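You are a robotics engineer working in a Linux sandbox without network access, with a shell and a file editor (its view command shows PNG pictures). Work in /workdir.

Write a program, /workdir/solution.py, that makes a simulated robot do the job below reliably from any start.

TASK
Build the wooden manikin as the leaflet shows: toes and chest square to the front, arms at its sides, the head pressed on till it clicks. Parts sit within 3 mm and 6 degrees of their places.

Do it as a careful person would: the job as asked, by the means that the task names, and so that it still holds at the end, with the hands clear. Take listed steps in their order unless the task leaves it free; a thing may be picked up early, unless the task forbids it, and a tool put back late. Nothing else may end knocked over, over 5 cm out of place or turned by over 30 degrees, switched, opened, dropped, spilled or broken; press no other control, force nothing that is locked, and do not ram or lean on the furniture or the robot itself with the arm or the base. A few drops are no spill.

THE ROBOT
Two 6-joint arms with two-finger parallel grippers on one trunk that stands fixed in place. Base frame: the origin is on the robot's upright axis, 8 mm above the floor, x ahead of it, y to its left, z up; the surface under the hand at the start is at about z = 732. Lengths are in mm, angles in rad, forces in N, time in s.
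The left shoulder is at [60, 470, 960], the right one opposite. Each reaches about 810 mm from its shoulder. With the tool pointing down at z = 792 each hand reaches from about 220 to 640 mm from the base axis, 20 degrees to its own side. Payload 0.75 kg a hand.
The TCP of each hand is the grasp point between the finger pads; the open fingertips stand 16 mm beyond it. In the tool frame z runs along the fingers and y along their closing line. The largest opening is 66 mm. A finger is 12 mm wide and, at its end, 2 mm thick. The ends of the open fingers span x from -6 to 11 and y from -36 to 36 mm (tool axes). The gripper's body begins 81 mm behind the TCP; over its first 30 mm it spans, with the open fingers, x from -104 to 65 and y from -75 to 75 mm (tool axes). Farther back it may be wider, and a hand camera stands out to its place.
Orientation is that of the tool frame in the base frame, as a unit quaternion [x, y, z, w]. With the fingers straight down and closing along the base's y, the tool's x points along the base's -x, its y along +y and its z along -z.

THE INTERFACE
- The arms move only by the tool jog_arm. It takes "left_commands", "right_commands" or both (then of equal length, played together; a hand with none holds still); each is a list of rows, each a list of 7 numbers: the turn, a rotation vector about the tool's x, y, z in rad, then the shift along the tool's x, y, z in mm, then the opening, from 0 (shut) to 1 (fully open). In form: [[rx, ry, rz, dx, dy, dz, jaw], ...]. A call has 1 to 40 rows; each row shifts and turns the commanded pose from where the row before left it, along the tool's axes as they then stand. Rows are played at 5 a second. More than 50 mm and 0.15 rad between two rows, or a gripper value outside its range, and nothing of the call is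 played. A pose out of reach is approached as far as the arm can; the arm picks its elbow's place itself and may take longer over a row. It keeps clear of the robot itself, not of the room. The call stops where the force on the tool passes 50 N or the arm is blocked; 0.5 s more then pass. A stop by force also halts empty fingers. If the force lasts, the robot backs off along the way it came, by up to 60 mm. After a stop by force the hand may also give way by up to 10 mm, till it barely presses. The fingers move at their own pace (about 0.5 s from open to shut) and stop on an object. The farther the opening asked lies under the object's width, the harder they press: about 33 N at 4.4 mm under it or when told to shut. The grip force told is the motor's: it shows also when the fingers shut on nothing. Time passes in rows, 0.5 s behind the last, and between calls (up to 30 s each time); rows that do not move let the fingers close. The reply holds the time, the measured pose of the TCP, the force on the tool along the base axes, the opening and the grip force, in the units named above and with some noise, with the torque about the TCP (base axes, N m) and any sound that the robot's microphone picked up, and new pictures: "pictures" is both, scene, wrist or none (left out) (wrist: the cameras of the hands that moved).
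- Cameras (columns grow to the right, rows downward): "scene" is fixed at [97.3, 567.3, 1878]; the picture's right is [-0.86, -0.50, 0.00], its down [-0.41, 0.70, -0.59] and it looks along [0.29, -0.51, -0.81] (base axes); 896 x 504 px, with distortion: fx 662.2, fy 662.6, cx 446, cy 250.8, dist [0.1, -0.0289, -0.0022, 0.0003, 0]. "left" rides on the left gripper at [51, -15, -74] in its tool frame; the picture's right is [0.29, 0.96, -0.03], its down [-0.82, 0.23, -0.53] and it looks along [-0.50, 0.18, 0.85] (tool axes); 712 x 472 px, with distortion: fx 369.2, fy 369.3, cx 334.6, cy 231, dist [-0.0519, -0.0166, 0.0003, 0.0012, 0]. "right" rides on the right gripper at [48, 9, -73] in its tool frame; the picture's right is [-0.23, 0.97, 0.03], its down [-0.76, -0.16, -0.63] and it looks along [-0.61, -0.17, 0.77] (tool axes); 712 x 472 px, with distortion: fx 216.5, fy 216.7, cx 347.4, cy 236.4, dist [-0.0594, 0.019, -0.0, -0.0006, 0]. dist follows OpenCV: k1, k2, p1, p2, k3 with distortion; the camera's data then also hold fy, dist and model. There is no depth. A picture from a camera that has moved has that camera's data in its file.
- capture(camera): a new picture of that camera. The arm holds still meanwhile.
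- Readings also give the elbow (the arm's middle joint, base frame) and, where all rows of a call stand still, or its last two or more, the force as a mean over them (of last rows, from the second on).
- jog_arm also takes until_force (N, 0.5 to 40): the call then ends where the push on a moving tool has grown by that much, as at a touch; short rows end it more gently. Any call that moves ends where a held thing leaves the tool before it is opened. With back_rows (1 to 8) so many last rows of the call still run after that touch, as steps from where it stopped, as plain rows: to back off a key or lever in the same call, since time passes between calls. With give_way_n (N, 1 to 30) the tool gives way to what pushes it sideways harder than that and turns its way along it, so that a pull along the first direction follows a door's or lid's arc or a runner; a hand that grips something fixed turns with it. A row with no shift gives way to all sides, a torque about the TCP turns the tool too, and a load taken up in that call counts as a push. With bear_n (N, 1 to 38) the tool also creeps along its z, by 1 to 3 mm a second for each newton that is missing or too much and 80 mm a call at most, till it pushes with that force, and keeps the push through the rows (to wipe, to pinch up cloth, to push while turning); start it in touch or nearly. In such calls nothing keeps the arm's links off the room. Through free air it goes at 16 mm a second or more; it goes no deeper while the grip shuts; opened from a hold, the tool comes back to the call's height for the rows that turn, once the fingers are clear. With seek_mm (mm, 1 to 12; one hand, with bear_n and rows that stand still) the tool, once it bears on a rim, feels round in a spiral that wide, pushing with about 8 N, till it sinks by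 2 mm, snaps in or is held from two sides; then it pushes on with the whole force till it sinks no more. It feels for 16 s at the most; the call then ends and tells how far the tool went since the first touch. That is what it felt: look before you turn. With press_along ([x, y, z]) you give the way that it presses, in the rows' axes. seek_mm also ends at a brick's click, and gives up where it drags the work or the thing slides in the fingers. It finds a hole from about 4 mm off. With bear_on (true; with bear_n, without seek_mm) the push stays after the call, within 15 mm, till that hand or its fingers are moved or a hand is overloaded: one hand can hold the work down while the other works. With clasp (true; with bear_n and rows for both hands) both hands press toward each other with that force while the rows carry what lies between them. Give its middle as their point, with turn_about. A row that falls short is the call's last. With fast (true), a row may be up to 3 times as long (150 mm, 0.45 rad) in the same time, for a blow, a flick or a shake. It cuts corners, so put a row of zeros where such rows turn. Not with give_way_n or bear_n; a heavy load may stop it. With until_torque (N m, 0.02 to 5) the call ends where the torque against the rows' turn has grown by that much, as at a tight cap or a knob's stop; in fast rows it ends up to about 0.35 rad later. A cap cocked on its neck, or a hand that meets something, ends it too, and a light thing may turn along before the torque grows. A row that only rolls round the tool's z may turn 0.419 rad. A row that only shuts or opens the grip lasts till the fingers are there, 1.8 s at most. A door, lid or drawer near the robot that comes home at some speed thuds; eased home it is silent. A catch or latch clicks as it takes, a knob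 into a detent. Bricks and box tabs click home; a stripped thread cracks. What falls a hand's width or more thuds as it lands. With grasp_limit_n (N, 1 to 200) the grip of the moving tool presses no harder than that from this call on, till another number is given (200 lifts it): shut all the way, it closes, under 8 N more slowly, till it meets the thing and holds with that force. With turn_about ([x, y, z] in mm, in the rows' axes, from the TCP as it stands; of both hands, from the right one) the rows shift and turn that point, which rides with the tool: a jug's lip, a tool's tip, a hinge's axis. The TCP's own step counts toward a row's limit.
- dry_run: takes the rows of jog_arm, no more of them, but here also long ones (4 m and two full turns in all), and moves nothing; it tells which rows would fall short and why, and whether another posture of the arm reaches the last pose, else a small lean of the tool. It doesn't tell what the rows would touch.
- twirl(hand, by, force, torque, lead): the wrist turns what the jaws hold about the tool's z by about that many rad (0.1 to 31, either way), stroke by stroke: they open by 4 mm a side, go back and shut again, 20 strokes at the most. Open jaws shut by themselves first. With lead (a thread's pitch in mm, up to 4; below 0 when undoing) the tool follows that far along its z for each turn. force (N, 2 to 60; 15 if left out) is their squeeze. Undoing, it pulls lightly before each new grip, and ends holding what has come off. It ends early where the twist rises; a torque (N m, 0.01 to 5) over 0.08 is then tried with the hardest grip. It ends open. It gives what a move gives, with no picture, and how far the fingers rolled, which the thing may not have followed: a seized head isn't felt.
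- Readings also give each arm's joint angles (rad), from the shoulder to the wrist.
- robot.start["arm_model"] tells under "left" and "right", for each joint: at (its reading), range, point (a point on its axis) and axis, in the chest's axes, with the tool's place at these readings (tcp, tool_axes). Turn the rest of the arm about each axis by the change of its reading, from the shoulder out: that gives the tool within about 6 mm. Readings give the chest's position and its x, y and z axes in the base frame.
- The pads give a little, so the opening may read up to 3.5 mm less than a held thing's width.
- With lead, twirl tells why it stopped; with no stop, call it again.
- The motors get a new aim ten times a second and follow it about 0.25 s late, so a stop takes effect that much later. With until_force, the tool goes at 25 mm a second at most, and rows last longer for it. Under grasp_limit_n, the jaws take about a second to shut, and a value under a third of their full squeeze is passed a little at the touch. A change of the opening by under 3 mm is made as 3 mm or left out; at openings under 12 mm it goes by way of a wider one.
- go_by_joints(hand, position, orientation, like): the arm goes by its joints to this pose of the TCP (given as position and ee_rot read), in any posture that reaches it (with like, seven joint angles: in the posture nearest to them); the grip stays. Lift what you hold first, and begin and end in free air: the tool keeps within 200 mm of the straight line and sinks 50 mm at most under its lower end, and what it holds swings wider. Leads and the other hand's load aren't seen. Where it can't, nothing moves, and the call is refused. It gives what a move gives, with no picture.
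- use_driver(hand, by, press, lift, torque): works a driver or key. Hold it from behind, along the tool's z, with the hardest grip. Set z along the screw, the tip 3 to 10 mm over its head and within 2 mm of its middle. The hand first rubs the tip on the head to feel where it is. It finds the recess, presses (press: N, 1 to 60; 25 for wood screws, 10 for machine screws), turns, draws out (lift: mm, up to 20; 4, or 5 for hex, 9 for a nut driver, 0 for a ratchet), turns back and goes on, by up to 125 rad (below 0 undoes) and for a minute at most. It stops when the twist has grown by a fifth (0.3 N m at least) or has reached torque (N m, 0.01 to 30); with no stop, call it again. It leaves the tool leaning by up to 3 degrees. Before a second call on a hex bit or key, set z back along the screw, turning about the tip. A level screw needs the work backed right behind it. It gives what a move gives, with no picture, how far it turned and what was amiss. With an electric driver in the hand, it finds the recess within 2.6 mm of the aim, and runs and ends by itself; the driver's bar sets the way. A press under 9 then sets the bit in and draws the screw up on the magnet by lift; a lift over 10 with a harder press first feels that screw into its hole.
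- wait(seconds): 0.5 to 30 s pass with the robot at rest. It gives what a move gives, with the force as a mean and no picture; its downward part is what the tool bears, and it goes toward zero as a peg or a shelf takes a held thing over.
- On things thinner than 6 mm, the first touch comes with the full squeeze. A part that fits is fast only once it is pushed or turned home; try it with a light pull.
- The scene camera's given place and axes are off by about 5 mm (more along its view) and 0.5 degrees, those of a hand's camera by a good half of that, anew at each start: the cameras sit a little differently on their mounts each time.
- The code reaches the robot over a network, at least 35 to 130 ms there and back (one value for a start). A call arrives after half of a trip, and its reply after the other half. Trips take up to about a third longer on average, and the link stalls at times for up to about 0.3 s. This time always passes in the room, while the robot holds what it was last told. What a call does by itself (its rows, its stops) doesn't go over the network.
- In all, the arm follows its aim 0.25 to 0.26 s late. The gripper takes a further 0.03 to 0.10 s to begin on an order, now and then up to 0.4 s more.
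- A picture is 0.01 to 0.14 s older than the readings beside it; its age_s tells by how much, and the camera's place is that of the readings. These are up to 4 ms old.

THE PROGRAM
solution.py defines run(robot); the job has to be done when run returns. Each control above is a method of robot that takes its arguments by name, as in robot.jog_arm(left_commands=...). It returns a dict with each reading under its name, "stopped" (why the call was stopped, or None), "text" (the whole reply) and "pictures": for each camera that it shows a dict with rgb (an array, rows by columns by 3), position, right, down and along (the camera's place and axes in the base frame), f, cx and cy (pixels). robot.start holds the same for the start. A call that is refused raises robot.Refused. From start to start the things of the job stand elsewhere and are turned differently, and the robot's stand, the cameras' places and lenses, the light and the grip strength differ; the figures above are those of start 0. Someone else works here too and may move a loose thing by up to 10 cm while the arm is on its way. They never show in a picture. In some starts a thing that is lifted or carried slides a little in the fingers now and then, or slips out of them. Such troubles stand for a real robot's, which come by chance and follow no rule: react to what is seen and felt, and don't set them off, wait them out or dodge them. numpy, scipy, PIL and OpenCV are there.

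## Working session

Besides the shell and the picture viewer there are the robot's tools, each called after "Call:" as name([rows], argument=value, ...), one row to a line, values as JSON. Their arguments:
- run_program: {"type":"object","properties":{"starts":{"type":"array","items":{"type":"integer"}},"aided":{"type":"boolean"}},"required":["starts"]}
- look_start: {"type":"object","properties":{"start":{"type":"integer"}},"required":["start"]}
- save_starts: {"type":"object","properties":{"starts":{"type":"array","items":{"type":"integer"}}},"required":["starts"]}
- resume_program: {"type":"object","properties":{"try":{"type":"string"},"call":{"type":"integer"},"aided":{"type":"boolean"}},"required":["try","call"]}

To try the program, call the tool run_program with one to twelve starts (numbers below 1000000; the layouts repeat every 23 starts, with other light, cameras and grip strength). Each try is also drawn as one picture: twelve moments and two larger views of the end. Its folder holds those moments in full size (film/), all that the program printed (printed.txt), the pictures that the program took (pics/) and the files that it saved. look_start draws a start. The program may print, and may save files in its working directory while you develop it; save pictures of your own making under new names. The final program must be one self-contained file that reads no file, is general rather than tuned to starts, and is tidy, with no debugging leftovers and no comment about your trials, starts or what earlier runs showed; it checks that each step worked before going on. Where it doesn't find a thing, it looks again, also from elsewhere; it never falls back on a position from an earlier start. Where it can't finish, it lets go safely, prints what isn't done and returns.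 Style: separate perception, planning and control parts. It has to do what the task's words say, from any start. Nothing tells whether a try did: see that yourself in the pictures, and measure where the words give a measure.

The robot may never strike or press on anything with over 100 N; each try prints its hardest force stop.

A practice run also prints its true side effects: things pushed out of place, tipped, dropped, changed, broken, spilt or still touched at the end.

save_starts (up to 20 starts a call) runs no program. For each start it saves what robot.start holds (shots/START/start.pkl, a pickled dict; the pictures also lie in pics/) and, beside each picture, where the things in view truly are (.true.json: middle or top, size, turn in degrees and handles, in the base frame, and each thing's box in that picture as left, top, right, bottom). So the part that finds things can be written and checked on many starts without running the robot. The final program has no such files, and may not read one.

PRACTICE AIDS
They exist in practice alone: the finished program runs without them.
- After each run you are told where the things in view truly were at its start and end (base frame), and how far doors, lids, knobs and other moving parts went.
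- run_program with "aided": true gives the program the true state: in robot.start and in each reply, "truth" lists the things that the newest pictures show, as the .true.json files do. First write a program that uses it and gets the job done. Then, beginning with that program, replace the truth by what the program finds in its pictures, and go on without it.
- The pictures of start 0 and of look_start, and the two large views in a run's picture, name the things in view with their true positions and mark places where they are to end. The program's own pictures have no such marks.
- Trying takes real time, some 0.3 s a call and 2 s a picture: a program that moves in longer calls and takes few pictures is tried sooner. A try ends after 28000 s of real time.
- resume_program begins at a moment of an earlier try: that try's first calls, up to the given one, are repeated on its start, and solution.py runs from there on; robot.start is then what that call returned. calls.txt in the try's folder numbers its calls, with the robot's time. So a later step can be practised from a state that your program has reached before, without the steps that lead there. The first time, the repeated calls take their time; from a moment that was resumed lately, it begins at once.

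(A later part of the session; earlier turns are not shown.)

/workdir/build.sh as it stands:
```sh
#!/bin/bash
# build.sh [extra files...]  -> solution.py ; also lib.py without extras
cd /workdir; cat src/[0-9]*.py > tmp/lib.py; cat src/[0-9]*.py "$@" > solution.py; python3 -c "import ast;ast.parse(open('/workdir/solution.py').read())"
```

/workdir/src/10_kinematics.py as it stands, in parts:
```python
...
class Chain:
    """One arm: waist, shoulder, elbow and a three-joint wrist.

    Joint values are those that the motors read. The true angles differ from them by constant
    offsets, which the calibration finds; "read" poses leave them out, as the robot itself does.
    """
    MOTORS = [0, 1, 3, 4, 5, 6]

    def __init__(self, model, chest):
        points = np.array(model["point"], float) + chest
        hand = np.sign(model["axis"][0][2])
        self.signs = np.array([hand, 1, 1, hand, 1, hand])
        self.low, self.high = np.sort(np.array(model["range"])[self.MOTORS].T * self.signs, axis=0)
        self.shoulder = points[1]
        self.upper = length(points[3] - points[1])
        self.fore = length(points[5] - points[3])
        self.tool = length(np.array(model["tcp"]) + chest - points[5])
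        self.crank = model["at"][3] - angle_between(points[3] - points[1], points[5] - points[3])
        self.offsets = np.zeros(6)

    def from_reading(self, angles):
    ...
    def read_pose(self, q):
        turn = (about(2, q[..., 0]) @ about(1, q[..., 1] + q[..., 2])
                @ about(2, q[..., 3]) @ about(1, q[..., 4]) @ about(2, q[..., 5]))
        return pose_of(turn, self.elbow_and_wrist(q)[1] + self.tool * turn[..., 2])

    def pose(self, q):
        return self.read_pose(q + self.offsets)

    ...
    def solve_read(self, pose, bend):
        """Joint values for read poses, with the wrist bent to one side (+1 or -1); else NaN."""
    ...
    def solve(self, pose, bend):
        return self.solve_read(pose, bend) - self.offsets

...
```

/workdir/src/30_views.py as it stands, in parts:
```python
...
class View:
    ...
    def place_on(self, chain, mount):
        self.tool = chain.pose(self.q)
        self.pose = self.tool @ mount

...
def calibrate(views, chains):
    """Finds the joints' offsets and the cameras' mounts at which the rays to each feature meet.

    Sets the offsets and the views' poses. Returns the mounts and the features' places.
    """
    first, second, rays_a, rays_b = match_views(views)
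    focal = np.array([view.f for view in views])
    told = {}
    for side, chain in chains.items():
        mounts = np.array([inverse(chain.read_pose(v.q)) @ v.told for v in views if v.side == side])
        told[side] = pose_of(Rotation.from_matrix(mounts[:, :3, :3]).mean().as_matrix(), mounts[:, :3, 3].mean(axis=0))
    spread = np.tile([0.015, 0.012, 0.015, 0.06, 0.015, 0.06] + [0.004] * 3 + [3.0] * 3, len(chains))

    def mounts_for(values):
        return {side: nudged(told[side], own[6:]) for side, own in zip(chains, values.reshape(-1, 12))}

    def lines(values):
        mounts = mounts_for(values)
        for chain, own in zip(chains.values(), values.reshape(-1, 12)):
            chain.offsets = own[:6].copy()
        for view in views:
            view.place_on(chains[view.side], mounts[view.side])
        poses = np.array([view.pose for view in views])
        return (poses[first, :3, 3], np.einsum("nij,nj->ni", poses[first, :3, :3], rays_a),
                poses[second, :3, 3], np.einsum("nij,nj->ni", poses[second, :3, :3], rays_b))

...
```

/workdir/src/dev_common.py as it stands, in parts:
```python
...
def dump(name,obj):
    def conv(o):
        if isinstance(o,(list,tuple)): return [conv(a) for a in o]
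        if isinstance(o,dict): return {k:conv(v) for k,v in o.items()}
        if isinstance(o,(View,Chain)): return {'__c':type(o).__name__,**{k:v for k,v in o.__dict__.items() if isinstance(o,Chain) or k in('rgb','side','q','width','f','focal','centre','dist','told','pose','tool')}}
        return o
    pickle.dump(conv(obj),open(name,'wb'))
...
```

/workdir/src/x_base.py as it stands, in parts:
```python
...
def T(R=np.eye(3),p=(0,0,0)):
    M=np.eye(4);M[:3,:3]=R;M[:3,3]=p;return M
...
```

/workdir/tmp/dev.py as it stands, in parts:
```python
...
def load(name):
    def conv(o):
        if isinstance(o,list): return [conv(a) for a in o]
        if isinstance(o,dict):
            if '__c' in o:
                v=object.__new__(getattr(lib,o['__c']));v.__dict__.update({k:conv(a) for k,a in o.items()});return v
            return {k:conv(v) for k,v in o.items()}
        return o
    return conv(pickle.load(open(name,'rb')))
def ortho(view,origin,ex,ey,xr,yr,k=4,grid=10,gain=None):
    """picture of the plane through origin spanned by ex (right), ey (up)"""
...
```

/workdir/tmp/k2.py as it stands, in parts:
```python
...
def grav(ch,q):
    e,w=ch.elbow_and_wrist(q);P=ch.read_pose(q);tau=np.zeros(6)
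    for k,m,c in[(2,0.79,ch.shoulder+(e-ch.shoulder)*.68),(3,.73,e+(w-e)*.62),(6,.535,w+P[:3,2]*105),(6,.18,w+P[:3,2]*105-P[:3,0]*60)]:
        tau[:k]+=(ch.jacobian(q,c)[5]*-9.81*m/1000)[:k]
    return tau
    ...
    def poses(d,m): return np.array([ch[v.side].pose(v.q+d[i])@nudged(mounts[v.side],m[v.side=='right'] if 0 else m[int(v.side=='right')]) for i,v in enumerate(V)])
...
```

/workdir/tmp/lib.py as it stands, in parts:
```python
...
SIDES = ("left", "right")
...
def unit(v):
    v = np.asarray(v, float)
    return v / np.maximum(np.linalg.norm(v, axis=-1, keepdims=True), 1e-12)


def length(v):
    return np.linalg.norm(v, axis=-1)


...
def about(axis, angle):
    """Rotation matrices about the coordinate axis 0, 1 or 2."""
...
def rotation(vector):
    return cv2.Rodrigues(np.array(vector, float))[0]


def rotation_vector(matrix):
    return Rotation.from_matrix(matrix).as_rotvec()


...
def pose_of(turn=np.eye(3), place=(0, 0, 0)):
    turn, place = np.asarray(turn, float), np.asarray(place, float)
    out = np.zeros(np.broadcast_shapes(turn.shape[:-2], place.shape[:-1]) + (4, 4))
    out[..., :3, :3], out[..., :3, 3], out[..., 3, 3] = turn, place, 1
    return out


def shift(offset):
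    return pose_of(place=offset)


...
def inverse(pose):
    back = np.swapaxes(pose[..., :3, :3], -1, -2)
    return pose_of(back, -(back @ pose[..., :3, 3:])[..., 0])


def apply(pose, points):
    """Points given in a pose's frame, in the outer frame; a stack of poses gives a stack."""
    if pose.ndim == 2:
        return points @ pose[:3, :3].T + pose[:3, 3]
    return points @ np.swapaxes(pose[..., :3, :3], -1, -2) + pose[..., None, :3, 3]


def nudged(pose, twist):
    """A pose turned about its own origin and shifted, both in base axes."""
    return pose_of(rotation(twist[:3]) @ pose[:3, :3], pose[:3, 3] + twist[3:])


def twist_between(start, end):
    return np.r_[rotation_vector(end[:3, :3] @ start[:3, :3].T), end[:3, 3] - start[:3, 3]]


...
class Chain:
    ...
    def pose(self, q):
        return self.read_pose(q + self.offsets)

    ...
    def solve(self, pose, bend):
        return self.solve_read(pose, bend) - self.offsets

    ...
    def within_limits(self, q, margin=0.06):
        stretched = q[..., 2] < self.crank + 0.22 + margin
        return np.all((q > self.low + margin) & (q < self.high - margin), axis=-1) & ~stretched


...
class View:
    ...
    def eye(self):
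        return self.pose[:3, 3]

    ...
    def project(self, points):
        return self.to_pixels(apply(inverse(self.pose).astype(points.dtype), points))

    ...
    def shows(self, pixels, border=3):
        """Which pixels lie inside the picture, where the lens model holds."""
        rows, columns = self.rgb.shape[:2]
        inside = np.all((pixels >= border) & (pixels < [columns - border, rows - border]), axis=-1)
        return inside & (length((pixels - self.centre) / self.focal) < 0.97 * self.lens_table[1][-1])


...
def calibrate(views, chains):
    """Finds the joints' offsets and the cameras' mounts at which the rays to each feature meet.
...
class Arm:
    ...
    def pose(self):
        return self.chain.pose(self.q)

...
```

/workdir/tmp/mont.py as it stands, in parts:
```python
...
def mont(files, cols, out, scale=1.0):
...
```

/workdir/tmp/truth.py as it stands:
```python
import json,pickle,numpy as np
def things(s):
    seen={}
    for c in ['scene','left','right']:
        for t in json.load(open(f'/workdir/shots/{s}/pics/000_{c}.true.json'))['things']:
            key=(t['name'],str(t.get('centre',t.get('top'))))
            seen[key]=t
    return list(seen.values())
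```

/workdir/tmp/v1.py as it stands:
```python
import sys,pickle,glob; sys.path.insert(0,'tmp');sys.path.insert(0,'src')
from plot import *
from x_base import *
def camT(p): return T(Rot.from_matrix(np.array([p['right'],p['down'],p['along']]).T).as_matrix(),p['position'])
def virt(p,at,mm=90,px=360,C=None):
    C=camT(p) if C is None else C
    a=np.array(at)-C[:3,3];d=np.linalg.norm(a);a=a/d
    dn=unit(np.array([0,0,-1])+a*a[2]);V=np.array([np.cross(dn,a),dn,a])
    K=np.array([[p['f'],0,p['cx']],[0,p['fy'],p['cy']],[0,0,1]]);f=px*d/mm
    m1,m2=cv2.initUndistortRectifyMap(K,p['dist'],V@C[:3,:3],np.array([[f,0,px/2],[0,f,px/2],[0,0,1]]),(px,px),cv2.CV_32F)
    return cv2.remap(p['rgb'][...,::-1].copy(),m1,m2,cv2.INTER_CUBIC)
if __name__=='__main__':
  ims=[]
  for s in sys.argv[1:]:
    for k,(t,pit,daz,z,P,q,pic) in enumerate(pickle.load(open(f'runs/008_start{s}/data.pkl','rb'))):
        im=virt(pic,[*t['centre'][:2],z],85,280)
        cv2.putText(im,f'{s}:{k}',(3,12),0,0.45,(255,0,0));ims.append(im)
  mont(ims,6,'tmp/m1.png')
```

View /workdir/tmp/m1.png

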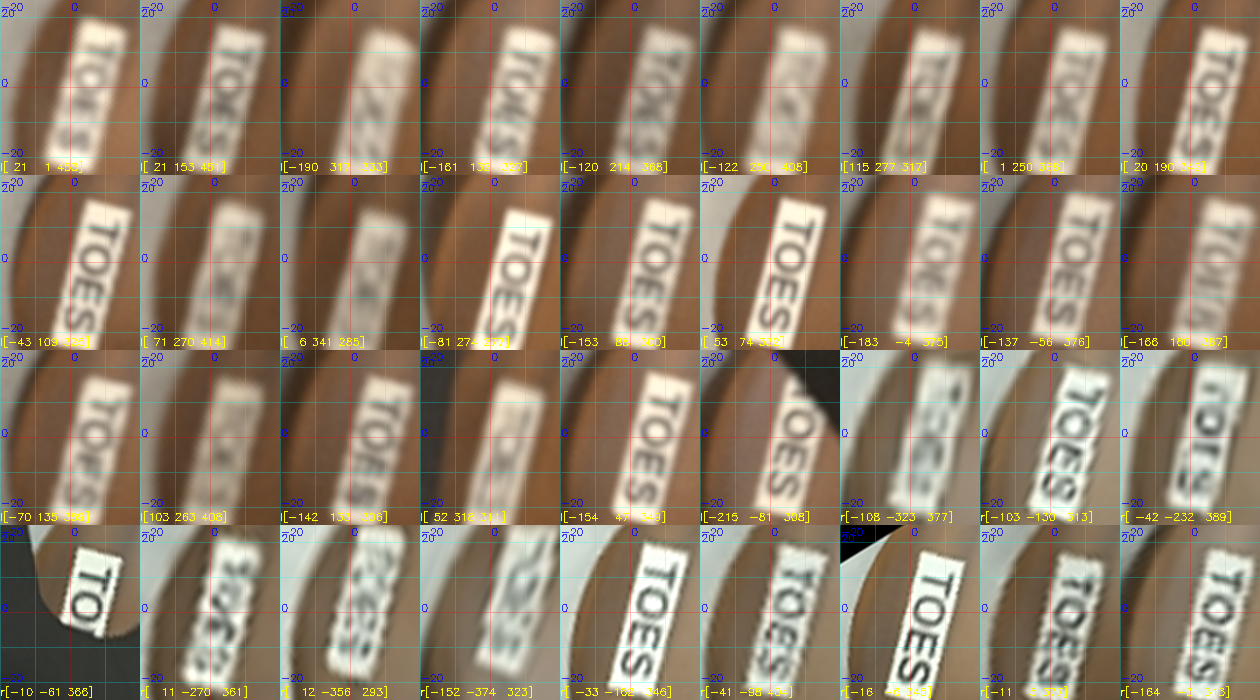

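```bash
cd /workdir/tmp && cat > g6.py <<'E'
from dev import *
from truth import things
def holes(V,s):
    for t in things(s):
        if t['name'] not in('manikin thigh','waist ball'): continue
        c=np.array(t['centre'])+[0,0,t['size'][2]/2];g=np.mgrid[-5:5.1:.25,-5:5.1:.25,-7:9.1:.25].reshape(3,-1).T;out=[]
        for h in SIDES:
            sc=np.zeros(len(g));n=0
            for v in V:
                d=v.eye-c;p=v.project(c)
                if v.side!=h or unit(d)[2]<.55 or not v.shows(p,20) or v.rgb[int(p[1])-8:int(p[1])+9,int(p[0])-8:int(p[0])+9].max(2).min()<50: continue
                im=np.log(v.rgb[...,0].astype(np.float32)+5);sg=1.5*v.f/length(d);im=cv2.GaussianBlur(im,(0,0),sg*1.5)-cv2.GaussianBlur(im,(0,0),sg*.7)
                sc+=ndimage.map_coordinates(im,v.project(c+g).T[::-1],order=1);n+=1
            out+=[n,g[sc.argmax()]]
        print(t['name'],c,*out)
if __name__=='__main__':
  for s in(0,1):
    run=f'../runs/017_start{s}'
    V,W,ch=load(run+'/data.pkl');M=pickle.load(open(run+'/m.pkl','rb'));M=[m[::10] for m in M];lib.match_views=lambda v:M
    mounts,L=calibrate(V,ch);holes(V,s)
E
python3 g6.py; cat ba.py
```

```text
manikin thigh [598.   37.  801.5] 52 [ 4.5 -5.   3. ] 38 [ 4.5 -5.   3.5]
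manikin thigh [ 604.  -185.   801.5] 36 [ 2.5 -4.5  3. ] 47 [ 3.5 -5.   2.5]
waist ball [519.   92.  757.5] 46 [ 5.   -3.75  4.  ] 37 [ 4.5  -4.75  4.5 ]
manikin thigh [611.  -51.  799.5] 43 [-0.25  0.75 -2.5 ] 44 [-0.75  0.5  -2.  ]
manikin thigh [ 543.  -220.   799.5] 39 [ 0.5   0.25 -3.  ] 45 [ 0.    0.75 -2.  ]
waist ball [ 507.  -251.   755.5] 41 [ 0.25  0.   -2.25] 45 [ 0.    0.75 -1.25]
import sys,pickle; sys.path.insert(0,'/workdir/tmp');sys.path.insert(0,'/workdir/src')
from x_base import *
from v1 import camT
import scipy.sparse as sp
from scipy.sparse.csgraph import connected_components
def Kof(p): return np.array([[p['f'],0,p['cx']],[0,p['fy'],p['cy']],[0,0,1]])
def feats(D):
    sift=cv2.SIFT_create(1200,contrastThreshold=0.025,enable_precise_upscale=True)
    masks={}
    for h in set(d[0] for d in D):
        G=np.array([d[3]['rgb'].max(2) for d in D if d[0]==h])
        masks[h]=cv2.erode((np.percentile(G,80,axis=0)>90).astype(np.uint8),np.ones((11,11)))
    F=[]
    for d in D:
        p=d[3];k,de=sift.detectAndCompute(cv2.cvtColor(p['rgb'],cv2.COLOR_RGB2GRAY),masks[d[0]])
        de=np.sqrt(de/de.sum(1,keepdims=True))
        uv=np.array([a.pt for a in k]);n=cv2.undistortPointsIter(uv[:,None],Kof(p),p['dist'],None,None,(3,30,1e-9))[:,0]
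        F.append((n,de,uv,np.array([a.size for a in k])))
    return F
def tracks(D,F):
    off=np.cumsum([0]+[len(f[0]) for f in F]);E=[]
    Cs=[camT(d[3]) for d in D]
    for i in range(len(D)):
        for j in range(i):
            S=F[i][1]@F[j][1].T
            b=S.argmax(1);a=np.arange(len(b));s1=S[a,b].copy();mut=S.argmax(0)[b]==a
            S[a,b]=0;s2=S.max(1)
            ok=mut&((1-s1)<0.6*(1-s2));a,b=a[ok],b[ok]
            if len(a)<25: continue
            ra=np.c_[F[i][0][a],np.ones(len(a))]@Cs[i][:3,:3].T;rb=np.c_[F[j][0][b],np.ones(len(a))]@Cs[j][:3,:3].T
            Em,m=cv2.findEssentialMat(F[i][0][a],F[j][0][b],np.eye(3),cv2.USAC_FAST,0.999,0.8/230)
            if m is None: continue
            m=m.ravel()>0
            if m.sum()<20: continue
            E.append(np.c_[a[m]+off[i],b[m]+off[j]])
    E=np.concatenate(E);N=off[-1]
    _,lab=connected_components(sp.coo_matrix((np.ones(len(E)),(E[:,0],E[:,1])),(N,N)),directed=False)
    view=np.repeat(np.arange(len(D)),np.diff(off));xy=np.concatenate([f[0] for f in F]);sz=np.concatenate([f[3] for f in F])
    cnt=np.bincount(lab);keep=cnt[lab]>=3
    _,pt=np.unique(lab[keep],return_inverse=True)
    return view[keep],pt,xy[keep],sz[keep]
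def skew(v):
    S=np.zeros(v.shape[:-1]+(3,3));S[...,0,1]=-v[...,2];S[...,0,2]=v[...,1];S[...,1,0]=v[...,2];S[...,1,2]=-v[...,0];S[...,2,0]=-v[...,1];S[...,2,1]=v[...,0];return S
def ba(D,view,pt,xy,sz):
    C0=np.array([camT(d[3]) for d in D]);C=C0.copy();f=np.array([d[3]['f'] for d in D])[view]
    n=pt.max()+1;V=len(D)
    ray=np.einsum('nij,nj->ni',C[view,:3,:3],np.c_[xy,np.ones(len(xy))]);ray/=np.linalg.norm(ray,axis=1,keepdims=True)
    P=np.eye(3)-ray[:,:,None]*ray[:,None,:]*(1-1e-3)
    A=np.zeros((n,3,3));b=np.zeros((n,3));np.add.at(A,pt,P);np.add.at(b,pt,np.einsum('nij,nj->ni',P,C[view,:3,3]+500*ray))
    X=np.linalg.solve(A,b[...,None])[...,0]
    for it,c in enumerate([20,10,10,5,5,3,3,2,2,1,1,1,1,.7,.7,.7,.7,.7,.7]):
        Rt=C[view,:3,:3].transpose(0,2,1);d=X[pt]-C[view,:3,3];Y=np.einsum('nij,nj->ni',Rt,d);z=np.maximum(Y[:,2],20)
        r=(Y[:,:2]/z[:,None]-xy)*f[:,None]
        Jp=np.zeros((len(r),2,3));Jp[:,0,0]=Jp[:,1,1]=1;Jp[:,:,2]=-Y[:,:2]/z[:,None];Jp=Jp@Rt*(f/z)[:,None,None]
        Jc=np.concatenate([Jp@skew(d),-Jp],2)
        e=np.linalg.norm(r,axis=1);w=1/(1+(e/c)**2)**(2 if c<2 else 1)/0.4**2*(Y[:,2]>20)
        Hp=np.zeros((n,3,3));gp=np.zeros((n,3));np.add.at(Hp,pt,np.einsum('n,nki,nkj->nij',w,Jp,Jp));np.add.at(gp,pt,np.einsum('n,nki,nk->ni',w,Jp,r))
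        Hp+=np.eye(3)*1e-4
        Hc=np.zeros((V,6,6));gc=np.zeros((V,6));np.add.at(Hc,view,np.einsum('n,nki,nkj->nij',w,Jc,Jc));np.add.at(gc,view,np.einsum('n,nki,nk->ni',w,Jc,r))
        W=np.einsum('n,nki,nkj->nij',w,Jc,Jp)
        Wm=sp.coo_matrix((W.ravel(),(np.broadcast_to((view[:,None]*6+np.arange(6))[:,:,None],W.shape).ravel(),np.broadcast_to((pt[:,None]*3+np.arange(3))[:,None,:],W.shape).ravel())),(V*6,n*3)).tocsr()
        Hi=sp.bsr_matrix((np.linalg.inv(Hp),np.arange(n),np.arange(n+1))).tocsr()
        S0=sp.bsr_matrix((Hc,np.arange(V),np.arange(V+1))).toarray()-(Wm@Hi@Wm.T).toarray()
        g=gc.ravel()-Wm@(Hi@gp.ravel())
        pw=np.tile(1/np.array([.05]*3+[8.]*3)**2,V)
        dv=np.concatenate([np.r_[rv(C[i,:3,:3]@C0[i,:3,:3].T),C[i,:3,3]-C0[i,:3,3]] for i in range(V)])
        dx=-np.linalg.solve(S0+np.diag(pw),g+pw*dv)
        X+=-(Hi@(gp.ravel()+Wm.T@dx)).reshape(-1,3)
        for i in range(V): C[i,:3,:3]=rot(dx[6*i:6*i+3])@C[i,:3,:3];C[i,:3,3]+=dx[6*i+3:6*i+6]
    print('obs',len(e),'pts',n,'median',np.median(e),'inl',np.mean(e<1),'per view min',np.sort(np.bincount(view,e<1))[:5])
    return C,X,S0,e
if __name__=='__main__':
  for s in sys.argv[1:]:
    D=pickle.load(open(f'/workdir/runs/009_start{s}/data.pkl','rb'))
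    t=time.time();F=feats(D);print(time.time()-t);tr=tracks(D,F);print(time.time()-t)
    C,X,S0,e=ba(D,*tr);print(time.time()-t)
    pickle.dump((C,X,S0,e,tr),open(f'/workdir/tmp/ba{s}.pkl','wb'))
```

```bash
cd /workdir/tmp && cat > ba2.py <<'E'
import dev,sys,pickle,numpy as np,ba,scipy.sparse as sp
from scipy.sparse.csgraph import connected_components
run=sys.argv[1]
V,W,ch=dev.load(run+'/data.pkl');M=pickle.load(open(run+'/m.pkl','rb'));dev.lib.match_views=lambda v:[m[::10] for m in M]
mounts,L=dev.calibrate(V,ch);a,b,ra,rb=M;P=np.array([v.pose for v in V]);length=dev.length
A=np.einsum('nij,nj->ni',P[a,:3,:3],ra);B=np.einsum('nij,nj->ni',P[b,:3,:3],rb);t=P[b,:3,3]-P[a,:3,3]
ca,cb=np.cross(t,A),np.cross(t,B);r=(ca*B).sum(1)/np.hypot(length(cb),length(ca))*300;k=abs(r)<1
O=np.r_[np.c_[a,ra[:,:2]/ra[:,2:]][k],np.c_[b,rb[:,:2]/rb[:,2:]][k]];U,inv=np.unique(O,axis=0,return_inverse=True);n=k.sum()
G=sp.coo_matrix((np.ones(n),(inv[:n],inv[n:])),(len(U),)*2).tocsr();G=((G+G.T)>0).astype(np.float32);G=G.multiply(G@G)>=2
lab=connected_components(G,directed=False)[1];keep=np.bincount(lab)[lab]>=4;pt=np.unique(lab[keep],return_inverse=True)[1];U=U[keep]
D=[(v.side,0,0,dict(f=v.f,position=v.eye,right=v.pose[:3,0],down=v.pose[:3,1],along=v.pose[:3,2])) for v in V]
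C,X,S0,e=ba.ba(D,U[:,0].astype(int),pt,U[:,1:],None)
pickle.dump((C,S0,np.array([v.q for v in V]),[v.side for v in V],{h:ch[h].offsets for h in ch},mounts,np.array([v.told for v in V])),open(run+'/ba.pkl','wb'))
E
cat > k4.py <<'E'
from dev import *
from k2 import grav
run=sys.argv[1];V,W,ch=load(run+'/data.pkl');W=np.array(W);del V
C,S0,Q,sd,off,mounts,told=pickle.load(open(run+'/ba.pkl','rb'));side=(np.array(sd)=='right').astype(int);N=len(Q)
G=np.array([grav(ch[h],q+off[h]) for h,q in zip(sd,Q)])
Cov=np.linalg.inv(S0+np.diag(np.tile([.05**-2]*3+[30.**-2]*3,N)))+np.diag(np.tile([6e-4]*3+[.15]*3,N)**2);Lw=np.linalg.cholesky(np.linalg.inv(Cov)).T
blocks=dict(off=[.05]*6,mount=[.004]*3+[3]*3,grav=[1e-9,.003,.003,.02,.02,.05],gain=[.01]*6,way=[.005]*6,play=[.005]*6,link=[3]*3,base=[3]*3,lean=[.005]*2,wave=[.005]*12,lin=[1.],tilt=[.005]*10,side=[2]*5)
def fk(c,q,p):
    t=[rotation([*p['tilt'][2*i:2*i+2],0] if i in(2,4) else [p['tilt'][2*i],0,p['tilt'][2*i+1]]) for i in range(5)];s=p['side']
    R=rotation([*p['lean'],0])@about(2,q[:,0]);o=c.shoulder+p['base']+R@[s[0],s[1],0];R=R@t[0]@about(1,q[:,1]);e=o+(c.upper+p['link'][0])*(R@about(1,c.crank))[...,2]
    R=R@t[1]@about(1,q[:,2]);w=e+(c.fore+p['link'][1])*R[...,2];R=R@t[2]@about(2,q[:,3]);w=w+R@[s[2],s[3],0];R=R@t[3]@about(1,q[:,4]);w=w+R[...,0]*s[4];R=R@t[4]@about(2,q[:,5])
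    return pose_of(R,w+(c.tool+p['link'][2])*R[...,2])
for var in[v.split(',') if v else [] for v in sys.argv[2:]]:
    names=['off','mount']+var;sig=np.r_[np.tile(np.concatenate([blocks[n] for n in names]),2),[.1]*3,[100]*3,.1]
    def un(x):
        out=[]
        for s in(0,1):
            y=x[:-7].reshape(2,-1)[s];p={n:np.zeros(len(blocks[n])) for n in blocks};i=0
            for n in names: p[n]=y[i:i+len(blocks[n])];i+=len(blocks[n])
            out.append(p)
        return out
    def miss(x):
        P=np.zeros((N,4,4));ps=un(x)
        for s,h in enumerate(SIDES):
            p=ps[s];k=side==s;q=Q[k];d=off[h]+p['off']+p['grav']*G[k]+p['gain']*q+p['way']*W[k]+p['play']*np.sign(G[k])+p['wave'][:6]*np.sin(q)+p['wave'][6:]*np.cos(q)
            T=fk(ch[h],q+d,p)
            if 'lin' in var:
                T0=fk(ch[h],q,p);T1=fk(ch[h],q+d*1e-3,p)
                TL=pose_of(Rotation.from_rotvec(rotation_vector(T1[:,:3,:3]@T0[:,:3,:3].swapaxes(1,2))*1e3).as_matrix()@T0[:,:3,:3],T0[:,:3,3]+(T1-T0)[:,:3,3]*1e3);T=T+p['lin']*(TL-T)
            P[k]=T@nudged(mounts[h],p['mount'])
        P[:,:3,3]*=1+x[-1];P=pose_of(rotation(x[-7:-4]),x[-4:-1])@P
        return Lw@np.c_[rotation_vector(P[:,:3,:3]@C[:,:3,:3].swapaxes(1,2)),(P-C)[:,:3,3]].ravel()
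    x=np.zeros(len(sig))
    for it in range(3):
        r=miss(x);J=np.stack([miss(x+1e-3*e)-r for e in np.diag(sig)],1)*1e3;H=J.T@J+np.eye(len(x))
        x-=sig*np.linalg.solve(H,J.T@r+x/sig)
    r=miss(x);sd_=un(sig*np.sqrt(np.diag(np.linalg.inv(H))))[0];k=lambda n:(1e3 if blocks[n][-1]<.5 else 1)
    np.set_printoptions(precision=1)
    print(var,len(x),'chi2 %.0f'%(r@r),*[p[n]*k(n) for n in var if len(blocks[n])<7 for p in un(x)+[sd_]])
E
export OMP_NUM_THREADS=1; for s in 0 1; do (python3 ba2.py ../runs/017_start$s; python3 k4.py ../runs/017_start$s "" way way,lin way,grav way,gain way,play way,link way,base way,lean way,wave way,tilt way,side way,base,lean way,base,grav way,base,link) > k3_$s.txt 2>&1 & done; wait; cat k3_0.txt k3_1.txt
```

```text
obs 37907 pts 1664 median 0.3944736234630336 inl 0.7496504603371409 per view min [45. 51. 54. 61. 62.]
[] 31 chi2 4325
['way'] 43 chi2 4220 [ 0.2  0.1  0.1 -0.1  0.1  0.2] [ 0.   0.4  0.6 -0.1  0.2 -0. ] [0.  0.  0.1 0.1 0.1 0.1]
['way', 'lin'] 45 chi2 4132 [ 0.2  0.1  0.1 -0.2  0.1  0.2] [ 0.   0.4  0.6 -0.1  0.2 -0. ] [0.  0.  0.1 0.1 0.1 0.1] [-0.4] [-0.1] [0.1]
['way', 'grav'] 55 chi2 3866 [0.3 0.1 0.1 0.  0.2 0.3] [0.1 0.2 0.5 0.1 0.2 0. ] [0.  0.1 0.1 0.1 0.1 0.1] [ 0.   0.1 -0.5  3.5  3.1  0.3] [ 0.  -0.  -0.9  4.1  1.7  5.3] [0.  0.  0.2 0.3 0.3 1.6]
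['way', 'gain'] 55 chi2 3851 [ 0.2  0.1  0.  -0.1  0.1  0.1] [ 0.1  0.   0.3  0.   0.2 -0. ] [0.  0.1 0.1 0.1 0.1 0.1] [ 0.5  1.6  1.5 -0.2  0.4  0.1] [-1.5  3.1  3.7 -0.1  0.   0.2] [0.3 0.4 0.3 0.1 0.2 0.1]
['way', 'play'] 55 chi2 4077 [0.2 0.1 0.2 0.  0.1 0.2] [ 0.1  0.4  0.6  0.1  0.2 -0. ] [0.  0.1 0.1 0.1 0.1 0.1] [ 0.   0.1 -0.   0.6  0.4  0. ] [ 0.   0.1 -0.   1.   0.1  0.2] [5.  5.  5.  0.1 0.1 0.1]
['way', 'link'] 49 chi2 3213 [ 0.2  0.1  0.  -0.1  0.2  0.1] [ 0.1  0.3  0.4 -0.   0.2 -0. ] [0.  0.  0.1 0.1 0.1 0.1] [2.2 1.4 0.1] [1.  2.1 0.5] [0.1 0.1 2.1]
['way', 'base'] 49 chi2 3007 [ 0.2  0.1  0.  -0.2  0.1  0. ] [ 0.1  0.2  0.3  0.1  0.2 -0. ] [0.  0.  0.1 0.1 0.1 0.1] [ 0.  -2.7  2.1] [-0.   2.7 -2.1] [3.  2.1 2.1]
['way', 'lean'] 47 chi2 3254 [ 0.2  0.1  0.2 -0.   0.1  0.3] [0.1 0.2 0.4 0.2 0.3 0.1] [0.  0.  0.1 0.1 0.1 0.1] [0.4 2.6] [-8.7 -2.6] [0.3 3.5]
['way', 'wave'] 67 chi2 3748 [ 0.2  0.1  0.1 -0.   0.1  0.1] [ 0.1  0.   0.3  0.   0.3 -0. ] [0.  0.1 0.1 0.1 0.1 0.1]
['way', 'tilt'] 63 chi2 3811 [ 0.1  0.2  0.1 -0.1  0.   0.1] [0.1 0.4 0.6 0.  0.3 0.1] [0.  0.1 0.1 0.1 0.1 0.1]
['way', 'side'] 53 chi2 3609 [ 0.1  0.3  0.1 -0.1  0.1  0.1] [ 0.1  0.5  0.6 -0.   0.2  0. ] [0.  0.1 0.1 0.1 0.1 0.1] [ 2.6  0.  -0.2 -0.2 -0.2] [ 1.   1.1 -0.1  0.1 -0.2] [0.2 0.1 0.  0.  0.1]
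['way', 'base', 'lean'] 53 chi2 2277 [0.2 0.1 0.1 0.  0.1 0.2] [0.1 0.1 0.2 0.2 0.2 0. ] [0.  0.  0.1 0.1 0.1 0.1] [-0.  -2.7  1.3] [ 0.   2.7 -1.3] [3.  2.1 2.5] [3.  2.7] [-6.3 -2.7] [2.8 3.5]
['way', 'base', 'grav'] 61 chi2 2516 [0.3 0.  0.  0.1 0.3 0.2] [0.2 0.  0.2 0.2 0.2 0. ] [0.  0.1 0.1 0.1 0.1 0.1] [ 0.  -2.9  2.9] [ 0.   2.9 -2.9] [3.  2.1 2.1] [ 0.   0.2 -0.1  5.9  3.6  1.8] [ 0.   0.3 -0.8  1.5  0.3  3.9] [0.  0.  0.2 0.3 0.3 1.6]
['way', 'base', 'link'] 55 chi2 3000 [ 0.2  0.1  0.  -0.2  0.1  0. ] [ 0.1  0.2  0.3  0.1  0.2 -0. ] [0.  0.  0.1 0.1 0.1 0.1] [ 0.  -1.3  2. ] [-0.   1.3 -2. ] [3.  2.6 2.1] [1.1 0.8 0.1] [0.7 0.9 0.1] [1.  1.  2.1]
obs 36758 pts 1751 median 0.34401634518956664 inl 0.7867947113553512 per view min [48. 65. 65. 71. 75.]
[] 31 chi2 1875
['way'] 43 chi2 1518 [0.1 0.3 0.5 0.7 0.7 0.5] [0.2 0.3 0.3 0.5 0.4 0.5] [0.  0.1 0.1 0.1 0.1 0.1]
['way', 'lin'] 45 chi2 1517 [0.1 0.3 0.5 0.7 0.7 0.5] [0.2 0.3 0.3 0.5 0.4 0.5] [0.  0.1 0.1 0.1 0.1 0.1] [0.2] [-0.5] [0.6]
['way', 'grav'] 55 chi2 1404 [0.1 0.3 0.5 0.5 0.6 0.5] [0.2 0.3 0.2 0.6 0.4 0.4] [0.  0.1 0.1 0.1 0.1 0.1] [ 0.   0.  -0.4 -2.5 -1.1 -2.5] [ 0.   0.  -0.1  0.4  0.3  3.9] [0.  0.  0.2 0.3 0.3 1.9]
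['way', 'gain'] 55 chi2 1486 [0.1 0.3 0.6 0.7 0.6 0.5] [0.2 0.3 0.3 0.5 0.4 0.5] [0.  0.1 0.1 0.1 0.1 0.1] [ 0.6 -0.  -0.7  0.  -0.1 -0.1] [ 0.1 -0.3 -0.1 -0.   0.1 -0. ] [0.3 0.4 0.3 0.1 0.2 0.1]
['way', 'play'] 55 chi2 1444 [0.1 0.3 0.5 0.4 0.7 0.5] [0.2 0.3 0.3 0.5 0.4 0.4] [0.  0.1 0.1 0.1 0.1 0.1] [ 0.  -0.  -0.  -0.7 -0.1 -0.1] [ 0.  -0.   0.   0.1  0.2  0.2] [5.  5.  5.  0.1 0.1 0.1]
['way', 'link'] 49 chi2 1451 [0.1 0.3 0.6 0.7 0.6 0.5] [0.2 0.3 0.3 0.6 0.4 0.5] [0.  0.1 0.1 0.1 0.1 0.1] [-0.3 -0.7 -0.4] [-0.3  0.1 -0. ] [0.1 0.1 2.1]
['way', 'base'] 49 chi2 1457 [0.1 0.3 0.5 0.7 0.6 0.5] [0.2 0.3 0.3 0.6 0.4 0.5] [0.  0.1 0.1 0.1 0.1 0.1] [0.  0.6 0.5] [ 0.  -0.6 -0.5] [3.  2.1 2.1]
['way', 'lean'] 47 chi2 1360 [0.1 0.3 0.5 0.6 0.6 0.5] [0.2 0.3 0.3 0.6 0.4 0.4] [0.  0.1 0.1 0.1 0.1 0.1] [-2.5 -1.8] [0.2 1.8] [0.3 3.5]
['way', 'wave'] 67 chi2 1415 [0.  0.3 0.6 0.6 0.6 0.6] [0.2 0.3 0.3 0.6 0.4 0.5] [0.  0.1 0.1 0.1 0.1 0.1]
['way', 'tilt'] 63 chi2 1453 [0.1 0.3 0.5 0.7 0.6 0.5] [0.2 0.3 0.3 0.5 0.4 0.5] [0.  0.1 0.1 0.1 0.1 0.1]
['way', 'side'] 53 chi2 1451 [0.1 0.3 0.5 0.7 0.7 0.5] [0.2 0.3 0.3 0.5 0.4 0.5] [0.  0.1 0.1 0.1 0.1 0.1] [-0.4 -0.3  0.2  0.2 -0.1] [-0.2 -0.   0.  -0.1 -0.1] [0.2 0.1 0.  0.  0. ]
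['way', 'base', 'lean'] 53 chi2 1312 [0.1 0.3 0.5 0.6 0.6 0.5] [0.2 0.3 0.3 0.6 0.4 0.5] [0.  0.1 0.1 0.1 0.1 0.1] [0.  0.6 0.4] [-0.  -0.6 -0.4] [3.  2.1 2.5] [-1.8 -1.8] [0.8 1.8] [2.8 3.5]
['way', 'base', 'grav'] 61 chi2 1353 [0.1 0.3 0.5 0.6 0.6 0.5] [0.2 0.3 0.3 0.6 0.4 0.4] [0.  0.1 0.1 0.1 0.1 0.1] [ 0.   0.6 -0.1] [ 0.  -0.6  0.1] [3.  2.1 2.1] [ 0.  -0.  -0.4 -2.6 -1.2 -3.1] [ 0.  -0.1 -0.2  0.7  0.4  3.9] [0.  0.  0.2 0.3 0.3 1.9]
['way', 'base', 'link'] 55 chi2 1443 [0.1 0.3 0.6 0.7 0.6 0.5] [0.2 0.3 0.3 0.6 0.4 0.5] [0.  0.1 0.1 0.1 0.1 0.1] [0.  0.2 0.4] [-0.  -0.2 -0.4] [3.  2.6 2.1] [-0.3 -0.5 -0.3] [-0.1  0.1 -0. ] [1.  1.  2.1]
```

```bash
cd /workdir/tmp && export OMP_NUM_THREADS=1; sed -i 's/for n in var if len(blocks\[n\])<7/for n in var[-1:] if len(blocks[n])<11/' k4.py; B=way,base,lean; for s in 0 1; do (python3 k4.py ../runs/017_start$s $B,lin $B,grav $B,gain $B,play $B,link $B,wave $B,tilt $B,side $B,grav,link,tilt,side) > k3_$s.txt 2>&1 & done; wait; cat k3_0.txt k3_1.txt
```

```text
['way', 'base', 'lean', 'lin'] 55 chi2 2210 [-0.4] [-0.1] [0.]
['way', 'base', 'lean', 'grav'] 65 chi2 2203 [ 0.   0.2 -0.2  0.5  1.2  1.2] [ 0.   0.2 -0.8  1.   0.1  3.7] [0.  0.  0.2 0.4 0.4 1.6]
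['way', 'base', 'lean', 'gain'] 65 chi2 2201 [ 0.4  0.  -0.8 -0.2  0.   0.1] [-0.   1.6  0.6 -0.1  0.4  0.1] [0.3 0.4 0.4 0.1 0.2 0.1]
['way', 'base', 'lean', 'play'] 65 chi2 2260 [ 0.  -0.   0.  -0.1  0.1  0. ] [ 0.  -0.   0.   0.3 -0.2  0.1] [5.  5.  5.  0.1 0.1 0.1]
['way', 'base', 'lean', 'link'] 59 chi2 2265 [1.2 0.7 0.1] [0.8 1.  0.3] [1.  1.  2.1]
['way', 'base', 'lean', 'wave'] 77 chi2 2142
['way', 'base', 'lean', 'tilt'] 73 chi2 2105 [-1.   0.  -0.7  0.4 -0.8 -0.1  0.6  0.   0.3  0. ] [-0.4 -0.   1.2 -0.2  0.8 -0.8 -0.1 -0.   0.3 -0. ] [0.3 5.  0.2 0.3 0.2 0.3 0.1 5.  0.1 5. ]
['way', 'base', 'lean', 'side'] 63 chi2 2224 [ 0.1 -0.   0.  -0.2 -0.1] [-0.4  0.4 -0.  -0.1 -0.2] [0.2 0.1 0.  0.  0.1]
['way', 'base', 'lean', 'grav', 'link', 'tilt', 'side'] 101 chi2 1964 [ 2.   0.3 -0.   0.1 -0.1] [ 0.4 -0.3  0.  -0.1 -0.2] [0.3 0.2 0.  0.1 0.1]
['way', 'base', 'lean', 'lin'] 55 chi2 1301 [1.6] [0.7] [0.5]
['way', 'base', 'lean', 'grav'] 65 chi2 1299 [ 0.  -0.  -0.4 -0.5 -0.2 -2.4] [ 0.  -0.  -0.3  0.  -0.1  2.9] [0.  0.  0.2 0.4 0.4 1.9]
['way', 'base', 'lean', 'gain'] 65 chi2 1297 [-0.1 -0.4 -0.3  0.1 -0.2 -0. ] [ 0.4  0.4  0.6 -0.1  0.4 -0. ] [0.3 0.5 0.4 0.1 0.2 0.1]
['way', 'base', 'lean', 'play'] 65 chi2 1303 [ 0.   0.  -0.  -0.2  0.  -0.1] [ 0.  -0.   0.  -0.1  0.1  0.2] [5.  5.  5.  0.1 0.1 0.1]
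['way', 'base', 'lean', 'link'] 59 chi2 1300 [-0.3 -0.5 -0.3] [-0.1  0.1 -0.1] [1.  1.  2.1]
['way', 'base', 'lean', 'wave'] 77 chi2 1241
['way', 'base', 'lean', 'tilt'] 73 chi2 1247 [-0.6 -0.  -0.2  1.2 -0.1 -1.5 -0.3  0.   0.1 -0. ] [-0.7  0.  -0.2  0.  -0.1 -0.1  0.2  0.  -0.   0. ] [0.3 5.  0.2 0.3 0.2 0.4 0.1 5.  0.1 5. ]
['way', 'base', 'lean', 'side'] 63 chi2 1259 [ 0.3 -0.2  0.1  0.2 -0.1] [ 0.3  0.1  0.  -0.1 -0.1] [0.2 0.1 0.  0.  0. ]
['way', 'base', 'lean', 'grav', 'link', 'tilt', 'side'] 101 chi2 1186 [ 1.  -0.1  0.   0.2 -0.1] [-0.3  0.2  0.1 -0.2 -0.1] [0.3 0.2 0.  0.1 0.1]
```

```bash
cd /workdir && python3 - <<'E'
s=open('src/10_kinematics.py').read()
s=s.replace('''    Joint values are those that the motors read. The true angles differ from them by constant
    offsets, which the calibration finds; "read" poses leave them out, as the robot itself does.
''','''    Joint values are those that the motors read. The true angles differ from them by constant
    offsets, and the arm's foot stands a little off its place. The calibration finds both;
    "read" poses leave them out, as the robot itself does.
''')
s=s.replace('''        self.offsets = np.zeros(6)
''','''        self.offsets, self.foot = np.zeros(6), np.eye(4)

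    def correct(self, offsets, twist):
        self.offsets = offsets.copy()
        self.foot = nudged(shift(self.shoulder), twist) @ shift(-self.shoulder)
''')
s=s.replace("return self.read_pose(q + self.offsets)","return self.foot @ self.read_pose(q + self.offsets)")
s=s.replace("return self.solve_read(pose, bend) - self.offsets","return self.solve_read(inverse(self.foot) @ pose, bend) - self.offsets")
open('src/10_kinematics.py','w').write(s)
s=open('src/30_views.py').read()
s=s.replace("spread = np.tile([0.015, 0.012, 0.015, 0.06, 0.015, 0.06] + [0.004] * 3 + [3.0] * 3, len(chains))","spread = np.tile([0.02, 0.012, 0.015, 0.07, 0.025, 0.07] + ([0.004] * 3 + [3.0] * 3) * 2, len(chains))")
s=s.replace("nudged(told[side], own[6:]) for side, own in zip(chains, values.reshape(-1, 12))","nudged(told[side], own[12:]) for side, own in zip(chains, values.reshape(-1, 18))")
s=s.replace('''values.reshape(-1, 12)):
            chain.offsets = own[:6].copy()''','''values.reshape(-1, 18)):
            chain.correct(own[:6], own[6:12])''')
s=s.replace("Finds the joints' offsets and the cameras' mounts","Finds the arms' errors and the cameras' mounts").replace("Sets the offsets and the views' poses.","Corrects the chains and the views' poses.")
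open('src/30_views.py','w').write(s)
s=open('tmp/dev.py').read()
s=s.replace("v.__dict__.update({k:conv(a) for k,a in o.items()});return v","v.__dict__.update({k:conv(a) for k,a in o.items()})\n                if o['__c']=='Chain' and 'foot' not in o: v.foot=np.eye(4)\n                return v")
open('tmp/dev.py','w').write(s)
E
./build.sh; cd tmp; cat > g1.py <<'E'
from dev import *
from g6 import holes
D=load('../runs/016_start0/data.pkl');ims=[];V,L,A=load('../runs/016_start0/survey.pkl')
ch={h:A[h][0] for h in A};t=time.time();m,L=calibrate(V,ch);print(time.time()-t)
for h in ch: print(ch[h].offsets*1e3,twist_between(shift(ch[h].shoulder),ch[h].foot@shift(ch[h].shoulder))*[1e3,1e3,1e3,1,1,1])
holes(V,0)
for d in D: d[0].place_on(ch['left'],m['left']);d[1]=ch['right'].pose(d[3])
def best(w,ax):
    c=[d for d in D if abs(d[2]-w)<4];return max(c,key=lambda d:unit(apply(inverse(d[1]),d[0].eye)[:2])@ax)
for w,ax in[(66,[1,0]),(22,[0,1]),(22,[0,-1]),(0,[-1,0])]:
    v,P,ww,q=best(w,ax);print(ww,apply(inverse(P),v.eye))
    ims.append(ortho(v,P[:3,3]+P[:3,1]*12*ax[1],P[:3,2],P[:3,1] if ax[0] else P[:3,0],(-100,30),(-62,62),4,gain=.6))
mont(ims,2,'m1.png')
E
python3 g1.py
```

```text
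5.603399991989136
[ -10.07   -3.37   -4.31    6.54  -39.71 -101.89] [ 2.56  3.21 -0.4   0.4  -1.8   1.52]
[  26.61    3.52   -4.7  -114.68   -6.02  -51.63] [-5.09 -3.21  1.06 -0.4   1.8  -1.52]
manikin thigh [598.   37.  801.5] 16 [ 3.25 -5.    4.  ] 11 [ 5.   -5.    0.75]
manikin thigh [ 604.  -185.   801.5] 6 [ 0.5 -4.   4.5] 12 [ 1.5 -5.   3.5]
waist ball [519.   92.  757.5] 18 [ 5.   -4.75  3.75] 13 [ 5. -5.  2.]
65.9 [203.29  18.24  -5.34]
22.1 [ 41.49 200.33  -4.75]
22.1 [  34.15 -202.49   -5.36]
0.0 [-223.75   32.54  122.25]
```

View /workdir/tmp/m1.png

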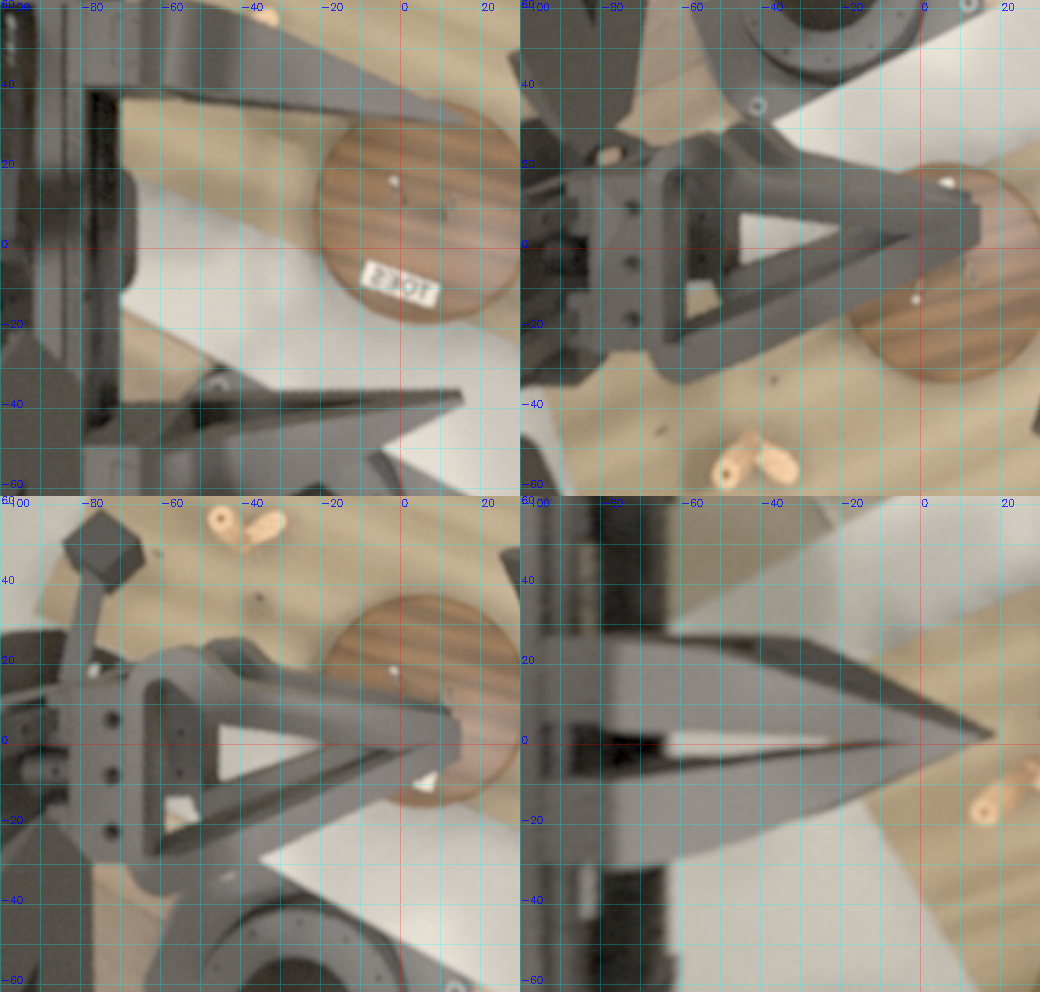

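```bash
cd /workdir/tmp && cat > k5.py <<'E'
from dev import *
run=sys.argv[1]
V,W,ch=load(run+'/data.pkl');M=pickle.load(open(run+'/m.pkl','rb'));lib.match_views=lambda v:[m[::10] for m in M]
mounts,L=calibrate(V,ch);rng=np.random.default_rng(0);Q={}
for h,az in(('left',-1),('right',.9)):
    P=pose_of(about(2,az+rng.uniform(-1,1,100))@about(1,np.pi/2+rng.uniform(.4,1.2,100))@about(2,rng.choice([0,np.pi],100)),[400,-80,900]);q=ch[h].solve(P,1);Q[h]=q[ch[h].within_limits(q)]
for n in(14,18,24):
  o=[]
  for t in range(5):
    idx=np.r_[rng.permutation(70)[:n],70+rng.permutation(70)[:n]];mp=-np.ones(140,int);mp[idx]=np.arange(2*n);k=(mp[M[0]]>=0)&(mp[M[1]]>=0)
    lib.match_views=lambda v:[mp[M[0]][k],mp[M[1]][k],M[2][k],M[3][k]]
    m,L=calibrate([V[i] for i in idx],ch)
    E={h:ch[h].pose(Q[h])[:,:3,3]-[400,-80,900] for h in ch}
    o.append([np.sqrt(np.mean(length(E['left'][:,None]-E['right'])**2)),np.mean([length(apply(m[h]@inverse(mounts[h]),np.zeros(3))) for h in ch])])
  print(n,*np.array(o).T)
E
export OMP_NUM_THREADS=1; for s in 0 1; do python3 k5.py ../runs/017_start$s > k3_$s.txt 2>&1 & done; wait; cat k3_0.txt k3_1.txt
```

```text
14 [0.61 1.4  0.5  0.98 1.2 ] [0.55 0.71 0.55 0.54 0.62]
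18 [0.98 0.44 0.62 0.69 0.53] [0.55 0.38 0.6  0.66 0.81]
24 [0.54 0.18 1.34 0.23 0.62] [0.37 0.31 0.78 0.45 0.36]
14 [1.29 1.   0.72 0.33 0.3 ] [0.6  0.79 0.78 0.47 0.97]
18 [0.81 1.04 0.22 0.67 0.77] [0.72 0.59 0.55 0.64 0.74]
24 [0.43 0.34 1.16 0.51 0.65] [0.54 0.49 0.46 0.48 0.4 ]
```

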